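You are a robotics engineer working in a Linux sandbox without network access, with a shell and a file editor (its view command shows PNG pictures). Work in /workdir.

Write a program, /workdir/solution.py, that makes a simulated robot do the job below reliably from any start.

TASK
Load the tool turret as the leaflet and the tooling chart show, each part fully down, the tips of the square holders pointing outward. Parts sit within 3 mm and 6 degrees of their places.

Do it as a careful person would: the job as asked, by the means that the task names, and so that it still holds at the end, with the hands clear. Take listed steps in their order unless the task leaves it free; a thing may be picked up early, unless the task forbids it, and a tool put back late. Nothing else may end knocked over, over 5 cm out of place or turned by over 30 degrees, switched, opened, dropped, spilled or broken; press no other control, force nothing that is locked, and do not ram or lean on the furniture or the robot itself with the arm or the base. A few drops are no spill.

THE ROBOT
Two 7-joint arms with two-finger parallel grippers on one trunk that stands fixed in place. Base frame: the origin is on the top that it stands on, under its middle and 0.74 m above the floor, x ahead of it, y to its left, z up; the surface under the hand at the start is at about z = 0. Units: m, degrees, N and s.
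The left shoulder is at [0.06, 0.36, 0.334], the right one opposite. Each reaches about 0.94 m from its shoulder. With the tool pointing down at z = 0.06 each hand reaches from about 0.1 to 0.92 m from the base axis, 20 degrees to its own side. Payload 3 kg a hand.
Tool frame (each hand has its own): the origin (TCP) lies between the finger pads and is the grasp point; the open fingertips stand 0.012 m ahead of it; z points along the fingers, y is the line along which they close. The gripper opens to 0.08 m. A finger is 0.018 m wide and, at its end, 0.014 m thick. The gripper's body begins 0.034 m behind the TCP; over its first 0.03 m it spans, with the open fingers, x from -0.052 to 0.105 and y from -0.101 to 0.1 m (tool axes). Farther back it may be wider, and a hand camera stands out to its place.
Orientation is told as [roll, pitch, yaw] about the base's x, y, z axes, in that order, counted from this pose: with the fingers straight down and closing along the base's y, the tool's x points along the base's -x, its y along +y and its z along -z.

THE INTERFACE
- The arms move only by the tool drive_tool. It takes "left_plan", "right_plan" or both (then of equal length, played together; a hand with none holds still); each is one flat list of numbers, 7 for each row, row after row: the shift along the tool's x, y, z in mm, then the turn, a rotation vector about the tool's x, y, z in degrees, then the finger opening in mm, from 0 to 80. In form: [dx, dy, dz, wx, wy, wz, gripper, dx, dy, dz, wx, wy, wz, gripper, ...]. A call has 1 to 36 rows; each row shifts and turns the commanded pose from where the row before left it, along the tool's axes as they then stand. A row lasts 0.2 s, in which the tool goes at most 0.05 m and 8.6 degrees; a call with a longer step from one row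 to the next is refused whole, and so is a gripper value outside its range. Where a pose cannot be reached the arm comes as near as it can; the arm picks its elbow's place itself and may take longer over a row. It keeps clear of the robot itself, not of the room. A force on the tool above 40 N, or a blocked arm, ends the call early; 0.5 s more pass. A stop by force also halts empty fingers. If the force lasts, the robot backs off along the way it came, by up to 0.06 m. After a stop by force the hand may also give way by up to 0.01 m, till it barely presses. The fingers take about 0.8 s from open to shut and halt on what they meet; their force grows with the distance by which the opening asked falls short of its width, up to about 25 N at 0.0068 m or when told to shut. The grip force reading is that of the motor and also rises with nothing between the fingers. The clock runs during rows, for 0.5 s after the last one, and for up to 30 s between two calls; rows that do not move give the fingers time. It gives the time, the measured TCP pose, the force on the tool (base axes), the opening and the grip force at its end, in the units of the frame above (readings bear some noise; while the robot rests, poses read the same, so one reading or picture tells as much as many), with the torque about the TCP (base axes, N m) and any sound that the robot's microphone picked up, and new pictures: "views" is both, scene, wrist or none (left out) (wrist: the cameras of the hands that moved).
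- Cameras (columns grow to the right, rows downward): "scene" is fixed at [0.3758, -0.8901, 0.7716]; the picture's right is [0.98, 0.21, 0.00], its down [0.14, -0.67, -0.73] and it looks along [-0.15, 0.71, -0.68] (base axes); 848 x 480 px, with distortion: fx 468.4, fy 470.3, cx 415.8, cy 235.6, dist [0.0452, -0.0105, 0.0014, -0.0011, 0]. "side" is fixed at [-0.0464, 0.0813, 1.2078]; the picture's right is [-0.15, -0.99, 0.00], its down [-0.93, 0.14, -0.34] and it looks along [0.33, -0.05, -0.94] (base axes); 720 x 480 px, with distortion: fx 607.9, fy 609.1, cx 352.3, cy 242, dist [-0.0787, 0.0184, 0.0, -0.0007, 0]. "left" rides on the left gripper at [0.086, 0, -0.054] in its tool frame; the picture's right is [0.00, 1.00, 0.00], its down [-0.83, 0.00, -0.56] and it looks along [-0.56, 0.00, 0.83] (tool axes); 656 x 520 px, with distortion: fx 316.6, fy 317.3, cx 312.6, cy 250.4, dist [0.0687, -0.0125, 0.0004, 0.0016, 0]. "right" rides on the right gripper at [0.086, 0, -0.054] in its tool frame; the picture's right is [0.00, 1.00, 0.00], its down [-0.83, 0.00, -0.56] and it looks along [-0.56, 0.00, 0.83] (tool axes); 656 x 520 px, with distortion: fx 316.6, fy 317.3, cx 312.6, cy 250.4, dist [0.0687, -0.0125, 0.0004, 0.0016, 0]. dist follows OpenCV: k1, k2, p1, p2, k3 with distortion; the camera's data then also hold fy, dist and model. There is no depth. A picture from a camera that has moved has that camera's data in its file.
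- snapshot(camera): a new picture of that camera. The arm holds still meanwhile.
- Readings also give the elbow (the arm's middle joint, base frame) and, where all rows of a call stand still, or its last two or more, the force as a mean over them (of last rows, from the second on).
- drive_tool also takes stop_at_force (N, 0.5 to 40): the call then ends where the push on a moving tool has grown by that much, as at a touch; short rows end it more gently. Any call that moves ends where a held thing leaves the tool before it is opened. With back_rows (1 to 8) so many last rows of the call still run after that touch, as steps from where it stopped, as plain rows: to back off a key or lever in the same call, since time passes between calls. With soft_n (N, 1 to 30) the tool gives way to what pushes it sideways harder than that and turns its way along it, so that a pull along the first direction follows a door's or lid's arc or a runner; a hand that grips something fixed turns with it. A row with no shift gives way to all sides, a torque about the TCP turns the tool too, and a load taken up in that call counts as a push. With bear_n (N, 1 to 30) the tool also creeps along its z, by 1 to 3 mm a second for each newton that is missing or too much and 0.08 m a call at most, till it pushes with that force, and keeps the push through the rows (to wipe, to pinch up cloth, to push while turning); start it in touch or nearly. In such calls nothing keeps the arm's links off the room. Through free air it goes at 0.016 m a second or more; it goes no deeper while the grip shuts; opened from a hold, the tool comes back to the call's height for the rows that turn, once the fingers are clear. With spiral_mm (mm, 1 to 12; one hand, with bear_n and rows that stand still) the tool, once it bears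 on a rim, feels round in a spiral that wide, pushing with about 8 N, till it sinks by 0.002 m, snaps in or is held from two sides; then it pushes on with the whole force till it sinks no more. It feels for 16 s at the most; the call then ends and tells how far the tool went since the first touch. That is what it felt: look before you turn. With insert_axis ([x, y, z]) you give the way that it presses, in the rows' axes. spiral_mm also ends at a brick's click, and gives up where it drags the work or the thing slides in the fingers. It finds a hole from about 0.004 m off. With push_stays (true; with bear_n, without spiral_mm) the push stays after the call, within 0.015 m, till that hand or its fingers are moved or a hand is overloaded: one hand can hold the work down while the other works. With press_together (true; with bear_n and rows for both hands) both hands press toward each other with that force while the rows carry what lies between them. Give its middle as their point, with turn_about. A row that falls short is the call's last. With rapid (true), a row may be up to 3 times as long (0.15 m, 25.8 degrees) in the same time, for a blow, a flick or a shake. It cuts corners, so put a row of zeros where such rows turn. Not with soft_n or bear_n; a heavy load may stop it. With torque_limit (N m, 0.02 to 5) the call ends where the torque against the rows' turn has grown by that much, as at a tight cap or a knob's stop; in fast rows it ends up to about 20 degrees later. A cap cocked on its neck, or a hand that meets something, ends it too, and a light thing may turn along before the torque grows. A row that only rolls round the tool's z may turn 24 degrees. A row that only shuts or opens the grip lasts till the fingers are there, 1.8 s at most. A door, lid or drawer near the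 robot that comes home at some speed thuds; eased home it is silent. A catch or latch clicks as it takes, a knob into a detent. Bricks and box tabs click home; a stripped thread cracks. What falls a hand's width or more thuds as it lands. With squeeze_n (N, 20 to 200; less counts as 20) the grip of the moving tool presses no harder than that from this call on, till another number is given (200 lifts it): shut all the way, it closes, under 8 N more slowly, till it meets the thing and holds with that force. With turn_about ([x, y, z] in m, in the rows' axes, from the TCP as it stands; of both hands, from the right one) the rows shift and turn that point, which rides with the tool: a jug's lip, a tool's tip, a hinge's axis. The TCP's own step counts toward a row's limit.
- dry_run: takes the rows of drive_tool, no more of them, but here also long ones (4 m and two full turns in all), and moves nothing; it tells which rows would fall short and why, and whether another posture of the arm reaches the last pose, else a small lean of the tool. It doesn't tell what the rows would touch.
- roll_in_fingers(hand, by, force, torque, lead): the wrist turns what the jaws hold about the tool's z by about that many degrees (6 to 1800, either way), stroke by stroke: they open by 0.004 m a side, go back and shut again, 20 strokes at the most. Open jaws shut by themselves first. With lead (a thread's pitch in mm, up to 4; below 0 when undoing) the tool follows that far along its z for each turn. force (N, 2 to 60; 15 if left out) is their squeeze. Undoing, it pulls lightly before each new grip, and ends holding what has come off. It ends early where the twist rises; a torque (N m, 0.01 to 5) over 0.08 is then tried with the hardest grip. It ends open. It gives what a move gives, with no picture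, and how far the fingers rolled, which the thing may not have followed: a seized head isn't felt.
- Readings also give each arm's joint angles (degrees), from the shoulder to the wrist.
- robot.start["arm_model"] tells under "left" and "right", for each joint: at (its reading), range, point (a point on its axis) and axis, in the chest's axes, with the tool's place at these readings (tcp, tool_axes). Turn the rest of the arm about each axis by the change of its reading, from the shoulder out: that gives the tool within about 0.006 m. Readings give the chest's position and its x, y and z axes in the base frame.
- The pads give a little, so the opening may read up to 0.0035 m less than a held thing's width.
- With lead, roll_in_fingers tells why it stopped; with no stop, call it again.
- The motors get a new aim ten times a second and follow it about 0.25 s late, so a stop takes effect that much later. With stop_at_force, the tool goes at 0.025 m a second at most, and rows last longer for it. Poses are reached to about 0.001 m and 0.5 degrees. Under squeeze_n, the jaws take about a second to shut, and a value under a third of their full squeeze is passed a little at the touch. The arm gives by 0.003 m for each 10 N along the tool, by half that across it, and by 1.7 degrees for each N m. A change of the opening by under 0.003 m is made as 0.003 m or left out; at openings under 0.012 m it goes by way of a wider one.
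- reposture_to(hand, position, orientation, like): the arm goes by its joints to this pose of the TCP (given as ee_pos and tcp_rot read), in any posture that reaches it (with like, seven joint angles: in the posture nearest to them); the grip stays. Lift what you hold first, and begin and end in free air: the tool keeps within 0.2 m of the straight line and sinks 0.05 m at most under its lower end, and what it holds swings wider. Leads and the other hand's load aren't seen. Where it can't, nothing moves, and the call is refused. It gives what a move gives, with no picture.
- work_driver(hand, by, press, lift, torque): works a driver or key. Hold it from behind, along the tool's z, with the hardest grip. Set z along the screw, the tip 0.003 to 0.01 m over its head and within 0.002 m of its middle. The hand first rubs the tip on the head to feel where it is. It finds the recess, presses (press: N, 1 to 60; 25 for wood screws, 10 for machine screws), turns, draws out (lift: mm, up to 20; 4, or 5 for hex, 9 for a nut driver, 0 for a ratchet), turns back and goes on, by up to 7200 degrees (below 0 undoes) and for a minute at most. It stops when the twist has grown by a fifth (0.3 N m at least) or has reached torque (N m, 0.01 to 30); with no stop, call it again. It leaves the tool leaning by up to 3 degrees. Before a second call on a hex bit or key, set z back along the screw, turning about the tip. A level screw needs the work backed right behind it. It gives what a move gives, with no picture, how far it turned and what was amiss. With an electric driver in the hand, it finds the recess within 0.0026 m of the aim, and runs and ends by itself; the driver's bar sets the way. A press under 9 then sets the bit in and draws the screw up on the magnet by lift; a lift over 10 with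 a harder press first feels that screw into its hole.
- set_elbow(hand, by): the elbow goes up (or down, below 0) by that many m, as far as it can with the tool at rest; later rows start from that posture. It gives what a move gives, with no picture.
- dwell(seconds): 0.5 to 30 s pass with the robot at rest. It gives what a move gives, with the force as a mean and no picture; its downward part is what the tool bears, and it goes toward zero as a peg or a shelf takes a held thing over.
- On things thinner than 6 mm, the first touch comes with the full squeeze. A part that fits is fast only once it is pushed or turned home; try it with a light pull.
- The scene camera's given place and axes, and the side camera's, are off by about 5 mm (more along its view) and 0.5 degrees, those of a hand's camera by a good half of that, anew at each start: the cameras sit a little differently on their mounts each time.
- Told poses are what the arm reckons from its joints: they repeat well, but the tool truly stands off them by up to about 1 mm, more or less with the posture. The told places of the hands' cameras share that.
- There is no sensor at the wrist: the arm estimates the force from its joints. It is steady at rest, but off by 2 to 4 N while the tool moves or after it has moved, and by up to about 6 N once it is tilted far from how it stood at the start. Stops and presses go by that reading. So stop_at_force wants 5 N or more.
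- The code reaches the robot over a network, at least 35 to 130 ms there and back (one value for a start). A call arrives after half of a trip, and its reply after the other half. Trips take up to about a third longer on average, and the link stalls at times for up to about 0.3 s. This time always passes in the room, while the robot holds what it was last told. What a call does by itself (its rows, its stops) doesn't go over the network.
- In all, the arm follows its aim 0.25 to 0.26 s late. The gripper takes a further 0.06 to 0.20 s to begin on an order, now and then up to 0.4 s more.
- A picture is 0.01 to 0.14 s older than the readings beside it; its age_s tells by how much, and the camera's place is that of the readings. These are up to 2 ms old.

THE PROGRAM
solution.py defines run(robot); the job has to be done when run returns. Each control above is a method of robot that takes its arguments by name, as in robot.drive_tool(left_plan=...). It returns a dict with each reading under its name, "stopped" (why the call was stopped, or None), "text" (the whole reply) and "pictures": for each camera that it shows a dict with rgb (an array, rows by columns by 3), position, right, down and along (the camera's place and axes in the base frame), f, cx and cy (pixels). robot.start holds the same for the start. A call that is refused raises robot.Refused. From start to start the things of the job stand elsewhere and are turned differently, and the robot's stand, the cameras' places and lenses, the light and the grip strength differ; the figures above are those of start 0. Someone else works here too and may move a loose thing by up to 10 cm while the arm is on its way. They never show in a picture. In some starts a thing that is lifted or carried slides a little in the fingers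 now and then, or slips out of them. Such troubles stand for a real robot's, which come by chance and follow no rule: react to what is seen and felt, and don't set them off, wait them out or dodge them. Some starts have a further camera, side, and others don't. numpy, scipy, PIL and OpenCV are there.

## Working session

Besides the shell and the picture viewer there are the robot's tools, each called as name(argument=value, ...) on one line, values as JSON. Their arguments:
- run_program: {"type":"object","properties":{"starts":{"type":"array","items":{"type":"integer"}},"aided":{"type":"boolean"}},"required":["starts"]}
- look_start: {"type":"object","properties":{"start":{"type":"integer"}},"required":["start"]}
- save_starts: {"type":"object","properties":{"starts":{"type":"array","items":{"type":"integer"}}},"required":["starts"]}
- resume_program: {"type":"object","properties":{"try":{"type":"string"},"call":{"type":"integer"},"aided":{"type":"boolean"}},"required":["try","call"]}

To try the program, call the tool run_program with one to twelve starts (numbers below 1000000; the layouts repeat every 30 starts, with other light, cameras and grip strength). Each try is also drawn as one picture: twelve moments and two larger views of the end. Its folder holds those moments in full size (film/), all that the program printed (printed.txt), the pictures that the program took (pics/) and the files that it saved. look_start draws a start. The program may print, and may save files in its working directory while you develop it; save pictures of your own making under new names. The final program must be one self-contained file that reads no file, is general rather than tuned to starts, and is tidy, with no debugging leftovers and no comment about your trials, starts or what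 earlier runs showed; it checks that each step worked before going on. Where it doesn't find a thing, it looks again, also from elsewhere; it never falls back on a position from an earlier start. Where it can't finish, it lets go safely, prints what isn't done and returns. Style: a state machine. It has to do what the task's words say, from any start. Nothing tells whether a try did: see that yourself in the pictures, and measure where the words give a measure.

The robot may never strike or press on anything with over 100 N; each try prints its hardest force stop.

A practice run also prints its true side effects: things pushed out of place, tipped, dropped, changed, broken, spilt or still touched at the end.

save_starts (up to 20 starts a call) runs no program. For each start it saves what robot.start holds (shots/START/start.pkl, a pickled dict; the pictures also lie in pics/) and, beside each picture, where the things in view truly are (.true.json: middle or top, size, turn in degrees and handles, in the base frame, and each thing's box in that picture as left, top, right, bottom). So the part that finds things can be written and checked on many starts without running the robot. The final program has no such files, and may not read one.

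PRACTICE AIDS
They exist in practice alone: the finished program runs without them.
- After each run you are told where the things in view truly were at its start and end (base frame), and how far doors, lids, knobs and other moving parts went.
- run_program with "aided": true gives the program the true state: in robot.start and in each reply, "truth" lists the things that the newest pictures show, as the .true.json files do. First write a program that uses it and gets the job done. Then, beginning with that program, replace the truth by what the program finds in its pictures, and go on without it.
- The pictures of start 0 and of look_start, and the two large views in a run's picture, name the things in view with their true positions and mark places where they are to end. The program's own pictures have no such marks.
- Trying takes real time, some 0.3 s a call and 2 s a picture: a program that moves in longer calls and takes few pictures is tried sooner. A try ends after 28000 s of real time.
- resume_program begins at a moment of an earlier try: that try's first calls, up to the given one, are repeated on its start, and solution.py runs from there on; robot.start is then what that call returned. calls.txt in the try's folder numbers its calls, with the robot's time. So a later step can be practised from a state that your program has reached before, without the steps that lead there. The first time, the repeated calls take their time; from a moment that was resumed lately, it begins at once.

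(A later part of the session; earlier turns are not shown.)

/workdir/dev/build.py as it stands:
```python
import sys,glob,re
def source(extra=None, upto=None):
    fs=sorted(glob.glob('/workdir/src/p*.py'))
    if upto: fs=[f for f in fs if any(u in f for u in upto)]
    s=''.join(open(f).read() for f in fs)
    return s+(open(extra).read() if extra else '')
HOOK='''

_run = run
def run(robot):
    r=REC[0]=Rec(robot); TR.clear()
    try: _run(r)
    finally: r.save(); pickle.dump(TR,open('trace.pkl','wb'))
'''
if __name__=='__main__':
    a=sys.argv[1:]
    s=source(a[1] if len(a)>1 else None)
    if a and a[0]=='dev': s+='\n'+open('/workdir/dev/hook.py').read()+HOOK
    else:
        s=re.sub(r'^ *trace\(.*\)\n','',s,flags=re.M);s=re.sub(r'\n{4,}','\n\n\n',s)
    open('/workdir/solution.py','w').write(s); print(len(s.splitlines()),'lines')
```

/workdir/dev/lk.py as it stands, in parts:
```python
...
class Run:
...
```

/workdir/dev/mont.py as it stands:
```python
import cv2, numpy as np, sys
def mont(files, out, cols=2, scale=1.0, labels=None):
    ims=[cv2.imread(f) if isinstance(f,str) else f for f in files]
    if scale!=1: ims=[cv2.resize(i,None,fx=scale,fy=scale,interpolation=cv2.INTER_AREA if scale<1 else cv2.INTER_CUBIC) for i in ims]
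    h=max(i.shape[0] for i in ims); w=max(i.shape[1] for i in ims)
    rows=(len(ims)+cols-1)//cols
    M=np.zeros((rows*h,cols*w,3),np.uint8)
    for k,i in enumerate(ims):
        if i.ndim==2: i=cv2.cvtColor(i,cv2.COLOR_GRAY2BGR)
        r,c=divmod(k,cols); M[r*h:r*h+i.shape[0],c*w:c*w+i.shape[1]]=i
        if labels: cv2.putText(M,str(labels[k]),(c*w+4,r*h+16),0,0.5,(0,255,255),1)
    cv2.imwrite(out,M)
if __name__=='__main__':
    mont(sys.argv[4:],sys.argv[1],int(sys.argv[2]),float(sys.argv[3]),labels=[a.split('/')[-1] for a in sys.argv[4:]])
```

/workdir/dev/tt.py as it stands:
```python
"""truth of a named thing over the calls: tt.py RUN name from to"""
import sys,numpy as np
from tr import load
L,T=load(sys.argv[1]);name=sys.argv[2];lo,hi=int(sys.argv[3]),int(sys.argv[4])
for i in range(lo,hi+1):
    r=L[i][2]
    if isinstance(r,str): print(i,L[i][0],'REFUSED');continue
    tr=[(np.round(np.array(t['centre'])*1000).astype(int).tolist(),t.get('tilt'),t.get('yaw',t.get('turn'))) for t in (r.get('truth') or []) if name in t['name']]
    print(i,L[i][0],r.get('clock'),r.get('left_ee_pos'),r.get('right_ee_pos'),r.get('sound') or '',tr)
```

```bash
cd /workdir/dev; python tr.py 018_start100 0 420 | grep -v '^[0-9]* grip \|flange' | cut -c1-170
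```

```text
55 == PLAN square holder [375.  59.  32.] tilt 0 left lean 0 cost 1.3 job 1 q [ 40   3   2 152   0  25 -42]
66 --DROPPED cpu 55 real 196
68 --REVIEW cpu 55 real 198
74 == PLAN square holder [ 157. -239.   33.] tilt 0 left lean 15 cost 1.9 job 1 q [ 63  23  16 128 -13  15   1]
83 measure [0.45 0.77 0.48] d [-0.   0.2 -0.5] rot 0.0 err[0.  0.2 0.2] tilt 0.3/0
86 measure [0.42 0.87 0.57] d [ 0.1  0.  -0.2] rot 0.0 err[-1.7 -0.1 -0.1] tilt 0.2/0
89 measure [0.48 0.89 0.54] d [-0.1 -0.3  0.2] rot 0.0 err[-1.7  0.1 -0.2] tilt 0.1/0
91 lower short -0.2 [-0.9  1.3  2. ] 
94 == PLAN square holder [375.  59.  32.] tilt 0 left lean 0 cost 1.4 job 6 q [ 39   3   3 151   0  25 -42]
100 confirm square holder [0.1  0.6  0.46] moved [0.  0.1 0. ] err[ 0.   0.1 -0.5] tilt 0.0/0
103 measure [-0.17  0.65  0.43] d [-0.1  0.2 -0.3] rot 0.0 err[ 0.  -0.4  0.3] tilt 0.3/0
107 --DROPPED cpu 61 real 268
109 --REVIEW cpu 61 real 270
118 == PLAN red stopper [332. 384.  22.] tilt 0 left lean 15 cost 3.5 job 3 q [  2 -12  -6 169 -11  37 -11]
130 measure [0.89 0.93 0.73] d [-0.6 -0.5 -0.3] rot 0.0 err[ 0.4 -0.6  0. ] tilt 0.2/0
134 measure [0.84 0.91 0.73] d [ 0.2  0.2 -0.1] rot 0.0 err[-0.6 -1.3 -0.8] tilt 0.2/1
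137 measure [0.9  0.93 0.72] d [-0.2 -0.4  0.3] rot 0.0 err[-0.3 -1.2 -1. ] tilt 0.3/0
139 lower short -0.9 [ 1.7 -3.   1.7] 
142 == PLAN red stopper [ 319. -595.   22.] tilt 0 right lean 15 cost 2.5 job 8 q [-39   0  -2 155  -6  40 -10]
154 measure [0.86 0.92 0.73] d [-0.2  0.2 -0.2] rot 0.0 err[-1.4  0.8 -0.3] tilt 0.1/0
159 --DROPPED cpu 80 real 376
161 --REVIEW cpu 80 real 378
167 confirm sleeve [0.55 0.55 0.56] moved [ 0.6 -0.9 -0. ] err[-1.   0.1  0. ] tilt 0.0/0
167 == PLAN red stopper [283. -46.  70.] tilt 53 right lean 14 cost 3.5 job 8 q [ 32  -7  18 154  22  42 -78]
176 measure [0.93 0.96 0.85] d [-0.  -0.3 -0.5] rot 0.0 err[ 0.6 -1.1 -0.1] tilt 53.5/53
178 measure [0.94 0.97 0.87] d [ 0.3 -0.3 -0.1] rot 0.0 err[-0.  -0.   0.5] tilt 0.1/0
181 measure [0.94 0.97 0.81] d [-0.1  0.2  0. ] rot 0.0 err[ 0.  -0.3  0. ] tilt 0.2/1
183 lower short 0.0 [1.6 0.8 5.6] 
186 == PLAN square holder [434.  14.  20.] tilt 90 left lean 15 cost 3.6 job None q [ 11  21  26 132   9  34  64]
196 --REVIEW cpu 97 real 448
203 == PLAN square holder [434.  15.  20.] tilt 90 left lean 0 cost 3.9 job None q [ 23  16  18 134  -9  31  -6]
212 measure [0.69 0.96 0.66] d [-0.4 -0.1 -0.1] rot 0.0 err[-10.4  -7.1 -12.1] tilt 90.1/90
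215 measure [0.8  0.9  0.61] d [ 0.1 -0.4  0.1] rot 0.0 err[  0.6 -12.3 -11.8] tilt 90.0/90
218 measure [0.81 0.91 0.59] d [-0.3  0.  -0.3] rot 0.0 err[  0.  -13.3 -12.5] tilt 90.0/90
220 lower short -0.1 [-1.2  1.6 -1.1] the force on the to
223 == PLAN square holder [525. 408.  20.] tilt 90 left lean 30 cost 9.2 job 6 q [ -4  25  -2 115  -2  70  -5]
232 measure [0.88 0.94 0.58] d [ 1.5 -0.8  0.3] rot 0.0 err[ -0.1 -12.9 -12.3] tilt 89.9/90
236 measure [0.2  0.89 0.63] d [-0.2 -0.1 -0.4] rot 0.0 err[-1.3 17.9  0.3] tilt 0.2/0
239 measure [0.22 0.9  0.66] d [-0.1 -0.1 -0.1] rot 0.0 err[-3.2 18.7  0.4] tilt 0.2/0
242 lower short 12.3 [-1.6 -0.4 -2.5] he force on the too
244 lower short 0.3 [ 0.2 -0.1  3.7] 
247 confirm square holder [-0.01  0.75  0.33] moved [-0.5 -0.1  0. ] err[-1.5 17.2 -0.5] tilt 0.0/0
247 == PLAN round holder [ 406. -233.   34.] tilt 0 left lean 0 cost 1.4 job 2 q [  50   38   12   94  -10   48 -150]
257 --DROPPED cpu 111 real 531
259 --REVIEW cpu 111 real 532
269 == PLAN round holder [174. 169.  34.] tilt 0 right lean 15 cost 2.7 job 2 q [ 55  17  21 131  17  31  87]
279 measure [0.8  0.94 0.47] d [ 1.1 -0.2  0.8] rot 0.0 err[-0.  -0.2 -0.9] tilt 0.2/0
282 measure [0.3  0.95 0.51] d [ 0.1 -0.2 -0.1] rot 0.0 err[-0.6  0.3 -0.1] tilt 0.1/0
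285 measure [0.33 0.97 0.49] d [0.2 0.2 0.2] rot 0.0 err[-0.3  0.3 -0.6] tilt 0.2/0
287 lower short -0.3 [-1.2  1.2  4.8] 
290 == PLAN round holder [214. 292.  34.] tilt 0 right lean 15 cost 2.2 job 4 q [ 45  37  32 106  -9  34 -56]
299 measure [0.35 0.94 0.55] d [ 0.6  0.2 -0.7] rot 0.0 err[ 1.2 -1.3  0.6] tilt 0.4/0
302 measure [0.32 0.96 0.64] d [-0.1 -0.1  0.2] rot 0.0 err[ 1.1 -1.6 -0. ] tilt 0.1/0
305 measure [0.25 0.96 0.64] d [ 0.2  0.1 -0.3] rot 0.0 err[ 1.5 -0.6  0.4] tilt 0.4/1
308 lower short 0.7 [1.5 5.4 2.4] 
311 == PLAN round holder [ 439. -583.   34.] tilt 0 right lean 0 cost 1.5 job 5 q [-30   4  -1 149   0  27 -61]
321 measure [0.29 0.95 0.48] d [-0.5  0.5 -0.2] rot 0.0 err[-2.4  0.1 -0.4] tilt 0.3/0
324 measure [0.32 0.95 0.46] d [ 0.3  0.7 -0.3] rot 0.0 err[2.8 0.1 1.7] tilt 0.2/0
327 measure [0.49 0.97 0.54] d [-1.1  0.5  1.3] rot 0.0 err[ 1.3 -0.   0.5] tilt 0.4/1
330 lower short 16.4 [0.3 0.8 0.2] the force on the to
333 lower short 16.3 [ 0.1  0.8 -1.4] the force on the to
335 measure [0.39 0.95 0.44] d [ 1.2  0.8 -1.4] rot 0.0 err[0.8 0.2 0.6] tilt 1.4/3
338 measure [0.29 0.94 0.5 ] d [-0.5  1.2 -0.6] rot 0.0 err[-1.5 -0.5 -0. ] tilt 0.0/1
341 measure [0.29 0.96 0.44] d [0.4 0.4 0.5] rot 0.0 err[-1.1 -0.7 -0.2] tilt 0.1/1
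344 lower short 14.9 [ 0.9  0.7 -0.8] the force on the to
347 lower short 13.8 [ 2.  -1.5  0.6] the force on the to
349 measure [0.26 0.94 0.4 ] d [-1.   0.3 -1.2] rot 0.0 err[-2.9 -0.3  0.7] tilt 2.2/2
349 measure [0.3  0.98 0.6 ] d [ 3. -0. -1.] rot 0.2 err[ 0.1 -0.4 -0.3] tilt 2.3/2
351 measure [0.3  0.96 0.4 ] d [ 0.4 -0.2  0.5] rot 0.0 err[-2.3 -0.5  0.3] tilt 0.3/0
351 measure [0.3  0.96 0.54] d [ 1.8 -0.  -0.8] rot 2.3 err[-0.5 -0.5 -0.5] tilt 2.1/0
354 measure [0.3  0.96 0.4 ] d [-0.2 -0.7 -0.2] rot 0.0 err[-2.7 -0.7  0.2] tilt 0.2/1
354 measure [0.29 0.96 0.53] d [ 2.1 -0.  -0.8] rot 2.2 err[-0.6 -0.7 -0.6] tilt 2.4/1
358 lower short 14.3 [-0.4  3.7  0.2] the force on the to
361 lower short 12.3 [ 0.9  1.9 -2.1] the force on the to
363 measure [0.26 0.95 0.42] d [-0.6  0.6 -0.8] rot 0.0 err[-3.1  0.5  1. ] tilt 2.0/2
382 measure [0.32 0.91 0.38] d [ 0.1 -0.3  0.1] rot 0.0 err[-3.8 -1.1  0.1] tilt 0.2/1
382 measure [0.35 0.93 0.47] d [ 2.2  0.6 -0.9] rot 1.3 err[-1.6 -0.5 -0.8] tilt 1.2/1
385 measure [0.45 0.92 0.4 ] d [-0.1  0.8  0.1] rot 0.0 err[-3.5 -0.6  0.2] tilt 0.1/1
385 measure [0.47 0.94 0.55] d [ 2.   0.5 -0.9] rot 0.3 err[-1.5 -0.1 -0.7] tilt 0.2/1
387 lower short 0.6 [ 1.   2.1 -3.3] the force on the to
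390 == PLAN round holder [ 405. -232.   34.] tilt 0 left lean 0 cost 2.0 job 5 q [ 42  40  21  94 -18  49  11]
403 measure [0.54 0.96 0.59] d [-0.3 -0.4  0.2] rot 0.0 err[-0.1  0.5  0.2] tilt 0.4/0
406 measure [0.31 0.97 0.57] d [-0.  -0.4 -0. ] rot 0.0 err[-0.5 -0.4 -0.3] tilt 0.1/0
409 measure [0.32 0.97 0.57] d [0.1 0.2 0.1] rot 0.0 err[ 0.4 -0.1 -0.2] tilt 0.1/0
412 lower short 16.0 [0.6 0.9 1.6] he force on the too
415 lower short 15.6 [2.2 4.  1.8] he force on the too
417 measure [0.29 0.97 0.57] d [-0.2 -0.5 -0.3] rot 0.0 err[-0.3 -1.3  0.8] tilt 1.3/2
419 measure [0.3  0.96 0.52] d [0.1 0.4 0.1] rot 0.0 err[-0.4 -0.5 -0.4] tilt 0.1/0
calls 1019 cpu 196 real 2000
```

```bash
cd /workdir/dev; python tr.py 018_start100 108 204 -l -c | grep -i 'square' | cut -c1-170; python tt.py 018_start100 square 116 117;  python lk.py 018_start100 $(python -c "
from lk import *
r=Run('018_start100');print(*[k for k in r.snaps if 109<k<=118 or 190<k<=210 or k in (229,239,247)][-9:])") -f
```

```text
118 confirm square holder [0.11 0.9  0.69] moved [-0.3  0.3  0. ] err[-0.5  0.4 -0.5] tilt 0.0/0
118 socket square holder [ 326. -193.   57.] 0 [-0.29  0.68  0.09]
118 socket square holder [ 411. -166.   56.] 0 [-0.4   0.59  0.05]
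118 socket square holder [437. -99.  57.] 0 [-0.32  0.65  0.03]
118 socket square holder [405. -29.  57.] 0 [-0.16  0.75  0.1 ]
118 socket square holder [336.  -3.  56.] 0 [-0.39  0.57  0.06]
118 socket square holder [ 332. -401.   38.] 0 [0. 0. 0.]
118 socket square holder [ 256. -401.   38.] 0 [0. 0. 0.]
118 socket square holder [ 332. -325.   38.] 0 [0. 0. 0.]
118 socket square holder [ 256. -325.   38.] 0 [0. 0. 0.]
118 socket square holder [345. 214.  38.] 0 [0. 0. 0.]
118 socket square holder [ 245. -527.   36.] 0 [0. 0. 0.]
118 socket square holder [ 355. -519.   36.] 0 [0. 0. 0.]
118 socket square holder [226. 292.  73.] 0 [0. 0. 0.]
118 socket square holder [ 451. -583.   73.] 0 [0. 0. 0.]
118 lead square holder [450.  -8.  20.] 90 [0.53 0.85 0.33]
118 lead square holder [437.   8.  32.] 90 [0.52 0.76 0.16]
118 lead square holder [434.  15.  20.] 90 [0.65 0.76 0.48]
118 lead square holder [443.  24.  32.] 180 [0.6  0.76 0.25]
118 settle square holder [434.  15.  19.] 90 [0.65 0.76 0.48] [0.64 0.76 0.5 ]
167 confirm square holder [0.16 0.97 0.63] moved [ 0.1 -0.2  0. ] err[-0.2 -0.2 -0.5] tilt 0.0/0
167 confirm square holder [0.79 0.86 0.47] moved [ 0.3 -0.8  0. ] err[-10.3  -7.8 -12. ] tilt 90.0/90
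186 == PLAN square holder [434.  14.  20.] tilt 90 left lean 15 cost 3.6 job None q [ 11  21  26 132   9  34  64]
193 confirm square holder [0.89 0.93 0.58] moved [0.3 0.3 0. ] err[ -9.9  -7.4 -12. ] tilt 90.0/90
203 confirm square holder [0.82 0.94 0.54] moved [-0.8  0.   0. ] err[-10.2  -7.3 -12. ] tilt 90.0/90
203 == PLAN square holder [434.  15.  20.] tilt 90 left lean 0 cost 3.9 job None q [ 23  16  18 134  -9  31  -6]
116 snapshot None None None  [([444, 22, 32], 90, 114.0), ([242, -100, 57], 0, 180.0)]
117 reposture_to 205.5 [0.2269, 0.7164, 0.4226] [0.4594, -0.0656, 0.1803]  [([444, 22, 32], 90, 114.0), ([242, -100, 57], 0, 180.0)]
```

View /workdir/view/a.png

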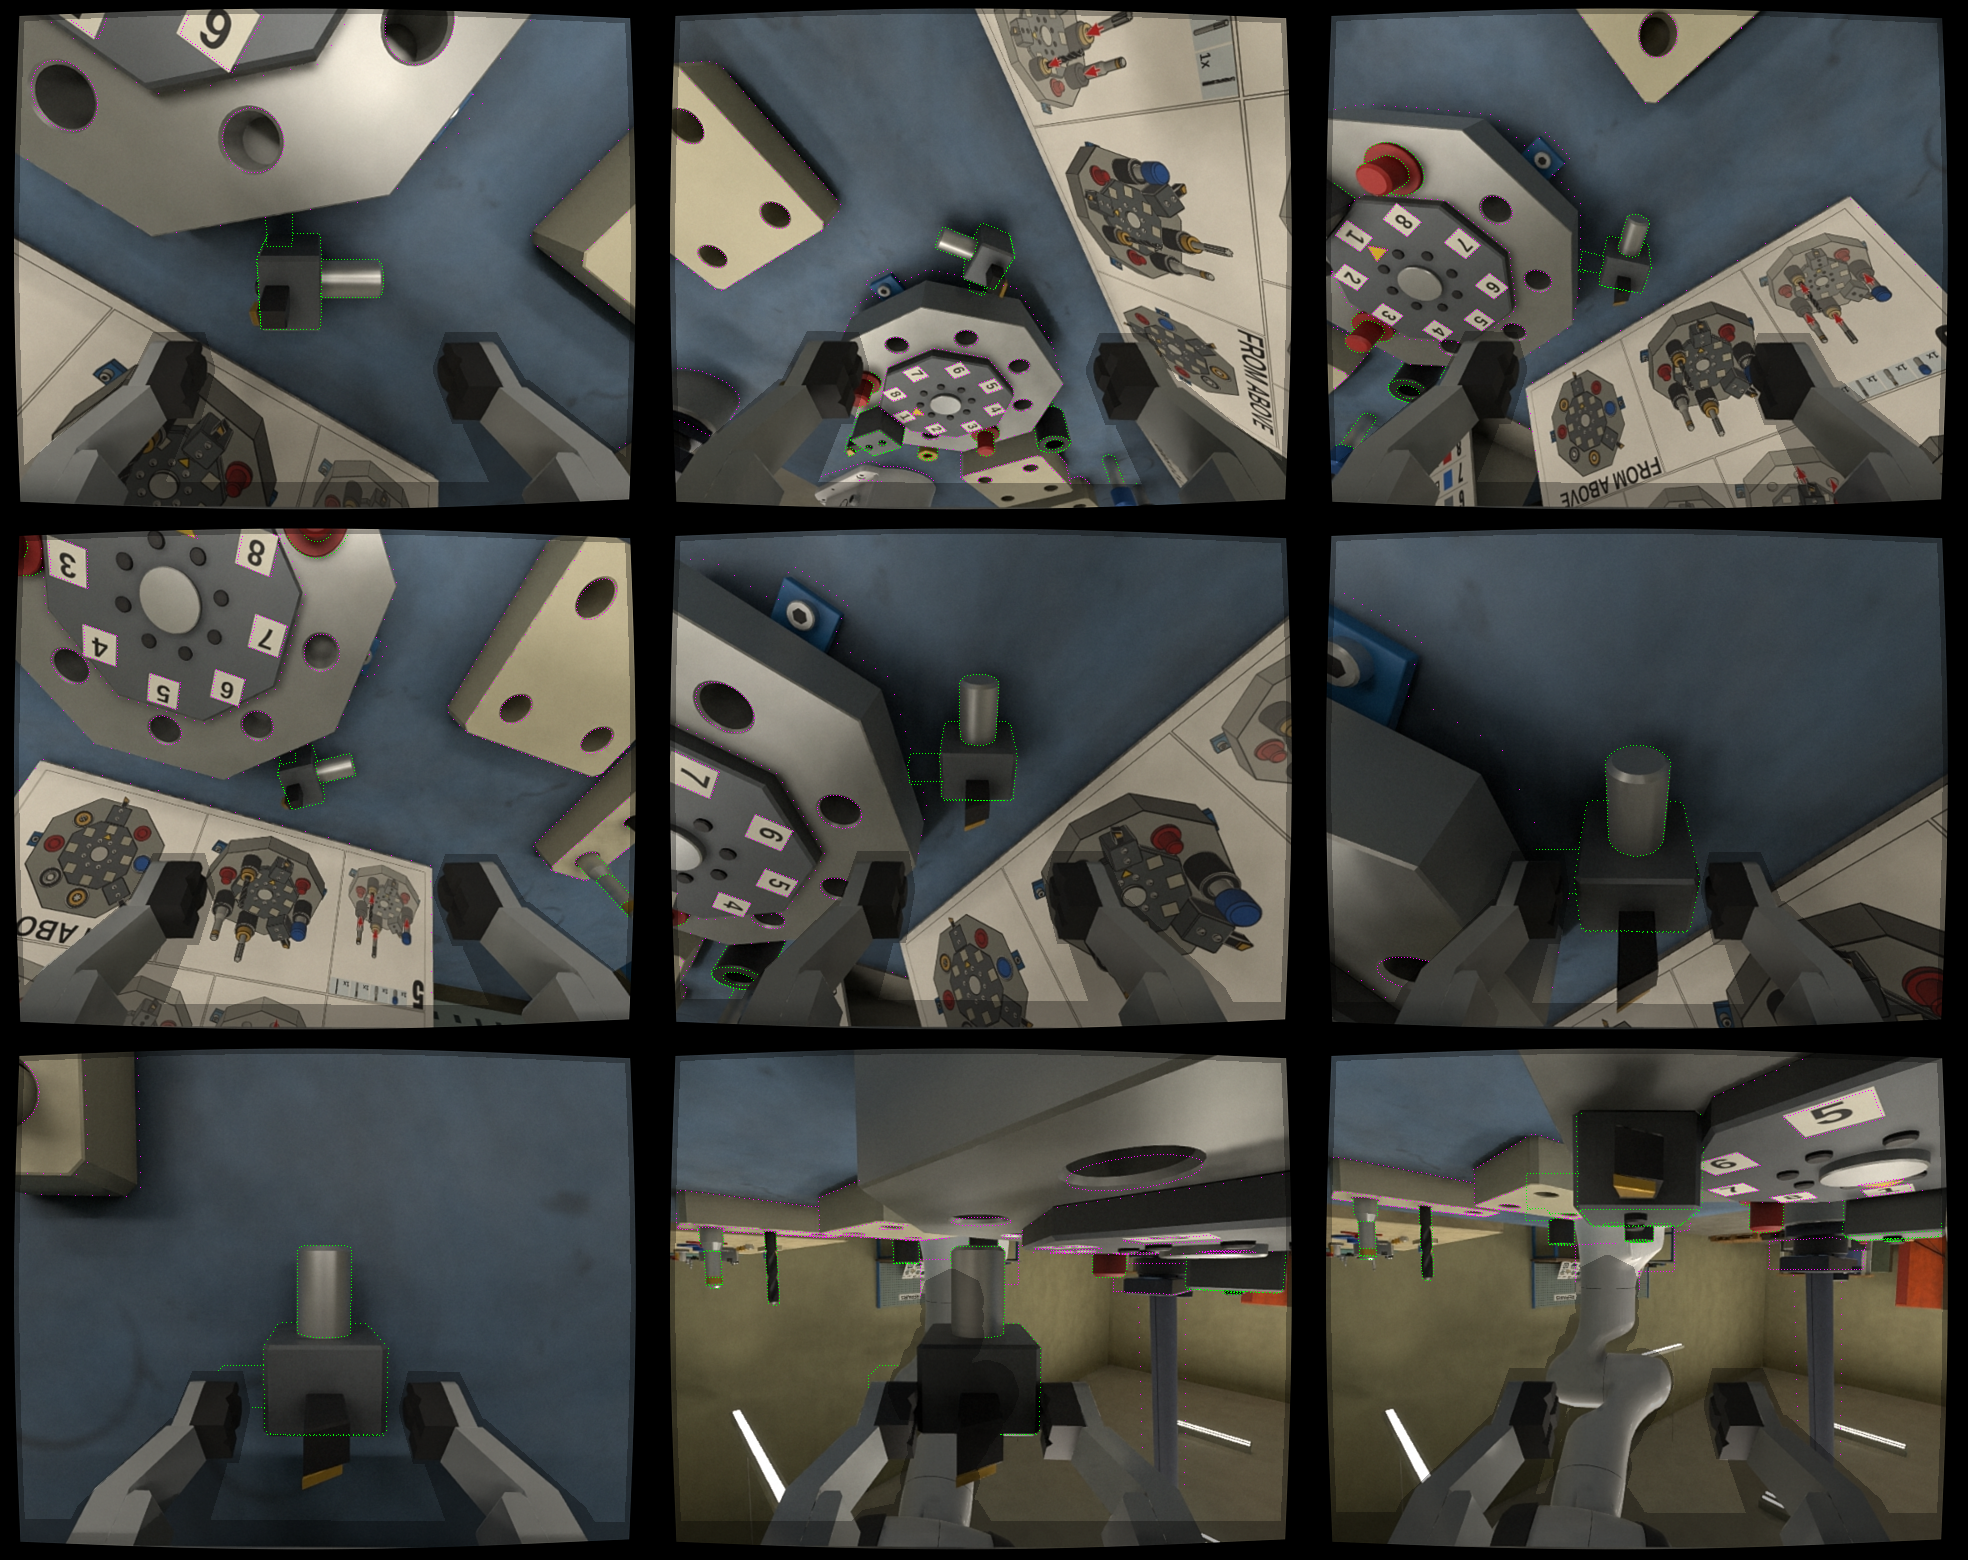

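```bash
cd /workdir; ls; wc -l src/*; cat src/p0_head.py src/p1_geometry.py src/p2_things.py
```

```text
dev
pics
runs
shots
solution.py
src
start0
view
    19 src/p0_head.py
   160 src/p1_geometry.py
   198 src/p2_things.py
   149 src/p3_arm.py
   273 src/p4_vision.py
   351 src/p5_scene.py
   181 src/p6_motion.py
   320 src/p7_planning.py
    53 src/p8_looking.py
   292 src/p9_machine.py
  1996 total
"""Load the tool turret as the leaflet and the tooling chart show.

The hand cameras survey the bench and are calibrated on the turret. A state machine then takes
the leaflet's steps in order: it plans a carry, looks closely, grips, measures the part in the
fingers, sets it down, and checks the result. Lengths are in metres, angles in radians.
"""
import contextlib
import enum
import functools
import itertools
from collections import Counter, defaultdict, namedtuple

import cv2
import numpy as np
from scipy import ndimage
from scipy.optimize import linear_sum_assignment
from scipy.sparse.csgraph import dijkstra
from scipy.spatial.transform import Rotation


# ---------------------------------------------------------------------------------- geometry

X, Y, Z = np.eye(3)
rad = np.radians
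SPHERE = np.array([way / np.linalg.norm(way) for way in itertools.product((-1, 0, 1), repeat=3) if any(way)])


def turn(axis, angle):
    """Rotation matrices about the x (0), y (1) or z (2) axis; angle may be an array."""
    angle = np.asarray(angle, float)
    i, j = (axis + 1) % 3, (axis + 2) % 3
    out = np.zeros(angle.shape + (3, 3))
    out[..., axis, axis] = 1
    out[..., i, i] = out[..., j, j] = np.cos(angle)
    out[..., j, i] = np.sin(angle)
    out[..., i, j] = -out[..., j, i]
    return out


def frame(place=(0, 0, 0), axes=np.eye(3)):
    """Homogeneous poses from places and rotation matrices, which broadcast."""
    place, axes = np.asarray(place, float), np.asarray(axes, float)
    out = np.zeros(np.broadcast_shapes(place.shape[:-1], axes.shape[:-2]) + (4, 4))
    out[..., :3, :3], out[..., :3, 3], out[..., 3, 3] = axes, place, 1
    return out


def spun(angle):
    return frame(axes=turn(2, angle))


def inverse(pose):
    axes = np.swapaxes(pose[..., :3, :3], -1, -2)
    return frame(-(axes @ pose[..., :3, 3:])[..., 0], axes)


def apply(pose, points):
    return points @ np.swapaxes(pose[..., :3, :3], -1, -2) + pose[..., None, :3, 3]


def shifted(pose, by):
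    return frame(by) @ pose


def twist(six):
    """The poses given by a shift and a rotation vector."""
    six = np.asarray(six, float)
    axes = Rotation.from_rotvec(six[..., 3:].reshape(-1, 3)).as_matrix()
    return frame(six[..., :3], axes.reshape(six.shape[:-1] + (3, 3)))


def rotvec(axes):
    return Rotation.from_matrix(axes).as_rotvec()


def norm(vectors):
    return np.sqrt((np.asarray(vectors) ** 2).sum(-1))


def angle_between(a, b):
    return np.arccos(np.clip(np.dot(a, b) / norm(a) / norm(b), -1, 1))


def between(start, end, count):
    """count poses on the straight way from start (left out) to end."""
    share = np.arange(1, count + 1)[:, None] / count
    swing = Rotation.from_rotvec(share * rotvec(start[:3, :3].T @ end[:3, :3])).as_matrix()
    return frame(start[:3, 3] + share * (end[:3, 3] - start[:3, 3]), start[:3, :3] @ swing)


def circle(radius, count=32, phase=0.0):
    angles = phase + np.arange(count) * 2 * np.pi / count
    return radius * np.c_[np.cos(angles), np.sin(angles)]


def oblong(x0, x1, y0, y1, cut=0.0):
    """Corners of a rectangle, anticlockwise, with the corners cut off by so much."""
    if not cut:
        return np.array([(x1, y0), (x1, y1), (x0, y1), (x0, y0)])
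    return np.array([(x1, y0 + cut), (x1, y1 - cut), (x1 - cut, y1), (x0 + cut, y1),
                     (x0, y1 - cut), (x0, y0 + cut), (x0 + cut, y0), (x1 - cut, y0)])


def at_height(corners, z):
    return np.c_[corners, np.full(len(corners), z)]


class Solid:
    """A cylinder (section: a radius) or a convex prism (section: corners) in its own frame."""

    def __init__(self, section, low, high, colour="any", bevels=(0.0, 0.0), pose=np.eye(4), taper=1):
        self.round = np.isscalar(section)
        self.corners = circle(section, 48) if self.round else np.asarray(section, float)
        self.radius = norm(self.corners).max()
        self.low, self.high, self.colour = low, high, colour
        self.pose, self.inward = pose, inverse(pose)
        sides = np.roll(self.corners, -1, 0) - self.corners
        self.normals = np.c_[sides[:, 1], -sides[:, 0]] / norm(sides)[:, None]
        self.offsets = (self.normals * self.corners).sum(1)
        rings = []
        for z, bevel, way in zip((low, high), bevels, (1, -taper)):
            rings.append(at_height(self.corners, z + way * bevel))
            if bevel:
                rings.append(at_height(self.corners * (1 - bevel / self.offsets.min()), z))
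        self.vertices = apply(pose, np.vstack(rings))
        self.middle = (self.vertices.min(0) + self.vertices.max(0)) / 2

    def surface(self, spacing):
        """Points all over the surface."""
        def steps(a, b):
            return np.linspace(a, b, int(np.ceil(norm(np.atleast_1d(b - a)) / spacing)) + 1)
        if self.round:
            rim = circle(self.radius, max(8, int(2 * np.pi * self.radius / spacing)))
        else:
            rim = np.vstack([steps(a, b)[:-1] for a, b in zip(self.corners, np.roll(self.corners, -1, 0))])
        grid = np.array(list(itertools.product(*map(steps, rim.min(0), rim.max(0)))))
        grid = grid[self.sideways(grid) < -spacing / 3]
        layers = [at_height(rim, z) for z in steps(self.low, self.high)]
        return apply(self.pose, np.vstack(layers + [at_height(grid, self.low), at_height(grid, self.high)]))

    def sideways(self, points):
        if self.round:
            return np.hypot(points[..., 0], points[..., 1]) - self.radius
        return functools.reduce(np.maximum, (points[..., 0] * nx + points[..., 1] * ny - offset
                                             for (nx, ny), offset in zip(self.normals, self.offsets)))

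    def distance(self, points):
        points = apply(self.inward, points)
        side = self.sideways(points)
        end = np.maximum(self.low - points[..., 2], points[..., 2] - self.high)
        return np.where((side > 0) & (end > 0), np.hypot(side, end), np.maximum(side, end))

    def entry(self, cameras, rays, grown=0.0):
        """The depth at which each ray (3, n) of cameras at these poses meets the solid, else inf."""
        cameras = (self.inward @ cameras).astype(np.float32)
        ox, oy, oz = np.moveaxis(cameras[..., :3, 3:], -2, 0)
        rx, ry, rz = np.moveaxis(cameras[..., :3, :3], -2, 0) @ rays + 1e-9
        ends = [(float(z) - oz) / rz for z in (self.low - grown, self.high + grown)]
        near, far = np.minimum(*ends), np.maximum(*ends)
        if self.round:
            a, b = rx * rx + ry * ry, ox * rx + oy * ry
            root = np.sqrt(np.maximum(b * b - a * (ox * ox + oy * oy - float(self.radius + grown) ** 2), 0))
            near, far = np.maximum(near, (-b - root) / a), np.minimum(far, (root - b) / a)
        else:
            for (nx, ny), offset in zip(self.normals.tolist(), self.offsets.tolist()):
                rate = rx * nx + ry * ny + 3e-13
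                reach = (offset + grown - ox * nx - oy * ny) / rate
                near = np.maximum(near, reach * (rate < 0))
                far = np.minimum(far, np.where(rate > 0, reach, np.inf))
        return np.where((near < far) & (near > 0) & (self.high - self.low > -2 * grown), near, np.inf)


def box(x0, x1, y0, y1, low, high, colour="any"):
    return Solid(oblong(x0, x1, y0, y1), low, high, colour)


def profile_xz(corners, half_width, colour="any"):
    """A prism whose section lies in the x-z plane."""
    return Solid(corners, -half_width, half_width, colour, pose=frame(axes=turn(0, np.pi / 2)))


# ---------------------------------------------------------------------- the things of the job

Socket = namedtuple("Socket", "x y top floor radius")
Hold = namedtuple("Hold", "width heights offsets ways", defaults=((0.0, 0.0045, 0.008), (np.eye(3),)))
CROSSWISE, ENDWISE = turn(2, np.pi / 2), turn(0, np.pi / 2)   # the fingers close along the part's x or z, not its y


class Kind:
    """The shape of a sort of thing. Its z axis points up when it stands, from its foot at 0.

    key is the solid that shows best, faces are flat shapes on the solids, lying gives tilt and spin
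    of the other ways in which it can rest, and guards are zones that the robot will not enter.
    """

    def __init__(self, name, solids, key=0, faces=(), sockets=(), holds=(), lying=(), guards=()):
        self.name, self.solids, self.faces, self.sockets, self.holds = name, solids, list(faces), sockets, holds
        self.symmetric = all(solid.round for solid in solids)
        self.rests = [turn(1, rad(tilt)) @ turn(2, rad(spin)) for tilt, spin in [(0, 0), *lying]]
        self.vertices = np.vstack([solid.vertices for solid in solids + self.faces])
        self.length = self.vertices[:, 2].max()
        self.middle = Z * self.length / 2
        self.size = norm(self.vertices - self.middle).max()
        self.shank, self.key, self.guards = solids[0], solids[key], list(guards)

    def surface(self):
        return np.vstack([solid.surface(0.008) for solid in self.solids])

    def resting(self, xy, axes, level=0.0):
        """Poses with the key solid over xy and the lowest point at that level."""
        place = -(axes @ self.key.middle)
        place[..., :2] += xy
        place[..., 2] = level - (axes[..., 2, :] @ self.vertices.T).min(-1)
        return frame(place, axes)


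def face(section, z, colour, xy=(0, 0)):
    return Solid(section, z, z + 0.0002, colour, pose=frame((*xy, 0)))


def shank(length, colour="steel bench dark", radius=0.01):
    return Solid(radius, 0, length, colour, (0.001, 0))


ROUND = Kind("round holder", [shank(0.032), Solid(0.0195, 0.032, 0.068, "black dark", (0.001, 0.001))], 1,
             faces=[face(0.0188, 0.0679, "black sheen"), face(0.0108, 0.068, "dark")],
             sockets=[Socket(0, 0, 0.068, 0.04, 0.0108)],
             holds=[Hold(0.039, (0.054, 0.06, 0.046, 0.038)), Hold(0.02, (0.012, 0.004)), Hold(0.068, (0.034,), ways=[ENDWISE])],
             lying=[(90, 0), (180, 0)])
SQUARE = Kind("square holder",
              [shank(0.032), Solid(oblong(-0.02, 0.02, -0.02, 0.02, 0.0015), 0.032, 0.062, "grey black dark", (0.001, 0.001)),
               box(0.02, 0.04, -0.006, 0.006, 0.047, 0.059, "black dark"),
               Solid([(0.034, -0.005), (0.04, -0.005), (0.044, 0.005), (0.034, 0.005)], 0.059, 0.062, "gold")], 1,
              faces=[face(oblong(-0.019, 0.019, -0.019, 0.019), 0.062, "grey")]
              + [face(0.004, 0.064, "black", (x, 0)) for x in (-0.009, 0.009)],
              holds=[Hold(0.04, (0.049, 0.055, 0.06), (0.0, 0.008)), Hold(0.04, (0.037, 0.047, 0.056), (0.016, 0.019, 0.022), [CROSSWISE]),
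                     Hold(0.012, (0.053, 0.059), (0.032,)), Hold(0.02, (0.012,), (0.0,), [np.eye(3), CROSSWISE]),
                     Hold(0.064, (0.032,), (0.0,), [ENDWISE])],
              lying=[(90, 90), (90, 180), (90, 270), (180, 0)])
STOPPER = Kind("red stopper", [Solid(0.01, 0, 0.02, "red", (0.0018, 0)), Solid(0.017, 0.02, 0.025, "red", (0.0006, 0.0006)),
                               Solid(0.01, 0.025, 0.044, "red", (0, 0.0018))], 1,
               holds=[Hold(0.02, (0.037, 0.04, 0.043)), Hold(0.02, (0.008, 0.005, 0.002)), Hold(0.044, (0.022,), ways=[ENDWISE])],
               lying=[(70, 0), (90, 0), (180, 0)])
SLEEVE = Kind("sleeve", [shank(0.026, "gold"), Solid(0.014, 0.026, 0.038, "gold", (0.0005, 0.001))], 1,
              faces=[face(0.0068, 0.038, "brown")], sockets=[Socket(0, 0, 0.038, -0.002, 0.0068)],
              holds=[Hold(0.028, (0.0375, 0.041, 0.033)), Hold(0.02, (0.008, 0.002)), Hold(0.038, (0.019,), ways=[ENDWISE])],
              lying=[(81, 0), (180, 0)])
STOP = Kind("stock stop", [shank(0.046), Solid(0.016, 0.046, 0.068, "blue", (0.0005, 0.003))], 1,
            holds=[Hold(0.032, (0.056, 0.062, 0.05)), Hold(0.02, (0.028, 0.014, 0.004)), Hold(0.068, (0.034,), ways=[ENDWISE])],
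            lying=[(83, 0), (180, 0)])
DRILL = Kind("twist drill", [Solid(0.006, 0, 0.116, "black", (0.001, 0.003))],
             holds=[Hold(0.012, (0.091, 0.1, 0.075, 0.055, 0.108, 0.032, 0.01))], lying=[(90, 0)])
REAMER = Kind("reamer", [shank(0.06, "steel cream", 0.006), Solid(0.0065, 0.06, 0.09, "steel black")],
              holds=[Hold(0.013, (0.066, 0.076, 0.085)), Hold(0.012, (0.045, 0.025, 0.007))], lying=[(90, 0)])
BORING_BAR = Kind("boring bar", [Solid(0.01, 0, 0.052, "steel cream", (0.001, 0.003), taper=3),
                                 Solid(0.007, 0.052, 0.08, "steel"), Solid(0.007, 0.08, 0.088, "gold"),
                                 Solid(0.007, 0.088, 0.092, "steel", (0, 0.0015))],
                  holds=[Hold(0.014, (0.068, 0.078, 0.086)), Hold(0.02, (0.038, 0.022, 0.007))], lying=[(90, 0)])

# A stopper looks the same either way up, but for its flange, which lies half a millimetre toward the knob.
PIN = Kind("stopper's pin", [Solid(0.01, 0, 0.044, "red", (0.0018, 0.0018))],
           faces=[face(*ring, "red") for ring in ((0.0082, -0.0002), (0.01, 0.0017), (0.01, 0.0421), (0.0082, 0.044))])
FLANGE = Kind("stopper's flange", [Solid(0.017, 0.0195, 0.0245, "red", (0.0006, 0.0006))])

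# The leaflet's steps 2 to 5 with the chart's stations, numbered anticlockwise from the arrow.
STEPS = [[(SQUARE, 1), (SQUARE, 6), (STOPPER, 3), (STOPPER, 8)],
         [(ROUND, 2), (ROUND, 4), (ROUND, 5), (ROUND, 7)],
         [(SLEEVE, 2), (SLEEVE, 5)],
         [(STOP, 7), (BORING_BAR, 4), (REAMER, 5), (DRILL, 2)]]
JOBS = [job for step in STEPS for job in step]
PARTS = Counter(kind for kind, _ in JOBS)

DECK, HUB = 0.056, 0.066
STATIONS = circle(0.086, 8, np.pi)


def octagon(across):
    return circle(across / 2 / np.cos(np.pi / 8), 8, np.pi / 8)


TURRET = Kind("turret", [Solid(octagon(0.228), 0, DECK, "metal dark"), Solid(octagon(0.132), DECK, HUB, "metal"),
                         box(-0.013, 0.013, -0.135, 0.135, 0, 0.008, "blue")],
              faces=[face(0.011, DECK, "black grey", xy) for xy in STATIONS]
              + [face(oblong(-0.009, 0.009, -0.009, 0.009), HUB, "paper", xy) for xy in circle(0.053, 8)]
              + [face([(-0.043, 0.0), (-0.032, -0.008), (-0.032, 0.008)], HUB, "gold")],
              sockets=[Socket(x, y, DECK, 0.018, 0.0108) for x, y in STATIONS])


def stand(name, length, width, height, holes):
    top = oblong(-length / 2, length / 2, -width / 2, width / 2, 0.004)
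    return Kind(name, [Solid(top, 0, height, "cream brown")],
                faces=[face(top, height - 0.0001, "cream")] + [face(r, height, "brown black", (x, y)) for x, y, r in holes],
                sockets=[Socket(x, y, height, 0.004, r) for x, y, r in holes])


def board(name, width):
    return Kind(name, [profile_xz([(-0.097, 0.002), (-0.093, 0), (0.058, 0.262), (0.054, 0.265)], width / 2, "paper metal")])


def prop(board):
    """What holds a board up from behind."""
    return Kind("prop", [profile_xz([(-0.09, 0), (0.1, 0), (0.062, 0.26)], board.key.high - 0.002)])


HOLDER_STAND = stand("holder stand", 0.132, 0.132, 0.038,
                     [(x, y, 0.011) for x in (-0.038, 0.038) for y in (-0.038, 0.038)])
TOOL_STAND = stand("tool stand", 0.162, 0.052, 0.032, [(-0.055, 0, 0.011), (0, 0, 0.007), (0.055, 0, 0.011)])
LEAFLET, CHART = BOARDS = board("leaflet", 0.42), board("tooling chart", 0.34)
FURNITURE = Counter({TURRET: 1, LEAFLET: 1, CHART: 1, HOLDER_STAND: 2, TOOL_STAND: 2})
MAST = Kind("camera mast", [Solid(0.052, 0, 0.08), box(-0.115, 0.078, -0.034, 0.034, 0.07, 0.105),
                            Solid(0.028, 0, 0.9, pose=frame((0, 0, 0.1), turn(1, rad(-11))))])
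FOOT = Kind("arm's foot", [Solid(0.073, 0, 0.06, "metal"), Solid(0.064, 0.06, 0.15, "metal"),
                           Solid(oblong(-0.157, 0.025, -0.097, 0.097, 0.01), 0, 0.022, "metal"),
                           Solid(oblong(-0.13, 0.03, -0.088, 0.088, 0.025), 0.022, 0.11, "metal")],
            guards=[Solid(0.094, 0, 0.17)])


class Thing:
    """A thing at a pose in the base frame."""

    def __init__(self, kind, pose=np.eye(4)):
        self.kind, self.pose = kind, pose

    @property
    def middle(self):
        return self.pose[:3, :3] @ self.kind.middle + self.pose[:3, 3]

    @property
    def axis(self):
        return self.pose[:3, 2]

    def distance(self, points, guarded=False):
        local = apply(inverse(self.pose), points)
        return np.min([solid.distance(local) for solid in self.kind.solids + self.kind.guards * guarded], 0)

    def seat(self, socket, kind):
        """The pose of a part of that kind when it is fully down in the socket."""
        wide = [solid.low for solid in kind.solids if solid.radius > socket.radius]
        depth = min([socket.top - socket.floor] + wide)
        return self.pose @ frame((socket.x, socket.y, socket.top - depth))


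def loaded(turret, placed):
    """For each job of the leaflet, its part: the one in `placed`, or else one as it is to sit."""
    parts, hosts = {}, {}
    for kind, station in JOBS:
        if station in hosts:
            pose = hosts[station].seat(hosts[station].kind.sockets[0], kind)
        else:
            socket = TURRET.sockets[station - 1]
            pose = turret.seat(socket, kind) @ spun(np.arctan2(socket.y, socket.x))
        parts[kind, station] = hosts[station] = placed.get((kind, station)) or Thing(kind, pose)
    return parts


def sits(part, pose):
    """Whether the part is at the pose, with a margin to what the task allows."""
    offset = inverse(pose) @ part.pose
    angle = angle_between(offset[:3, 2], Z) if part.kind.symmetric else norm(rotvec(offset[:3, :3]))
    return norm(apply(offset, part.kind.middle[None])[0] - part.kind.middle) < 0.0025 and angle < rad(4.5)


def fits(kind, socket):
    return 0 < socket.radius - kind.shank.radius < 0.002


def clearance(things, points, radii=0.0, enough=0.05):
    """The least gap, at most `enough`, from each set of balls (sets, balls, 3) to things and bench."""
    gaps = np.minimum((points[..., 2] - radii).min(-1), enough)
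    low, high = points.min(-2), points.max(-2)
    for thing in things:
        corners = apply(thing.pose, np.vstack([solid.vertices for solid in thing.kind.solids + thing.kind.guards]))
        near = norm(np.maximum(np.maximum(low - corners.max(0), corners.min(0) - high), 0)) < enough + np.max(radii)
        if near.any():
            gaps[near] = np.minimum(gaps[near], (thing.distance(points[near], True) - radii).min(-1))
    return gaps
```

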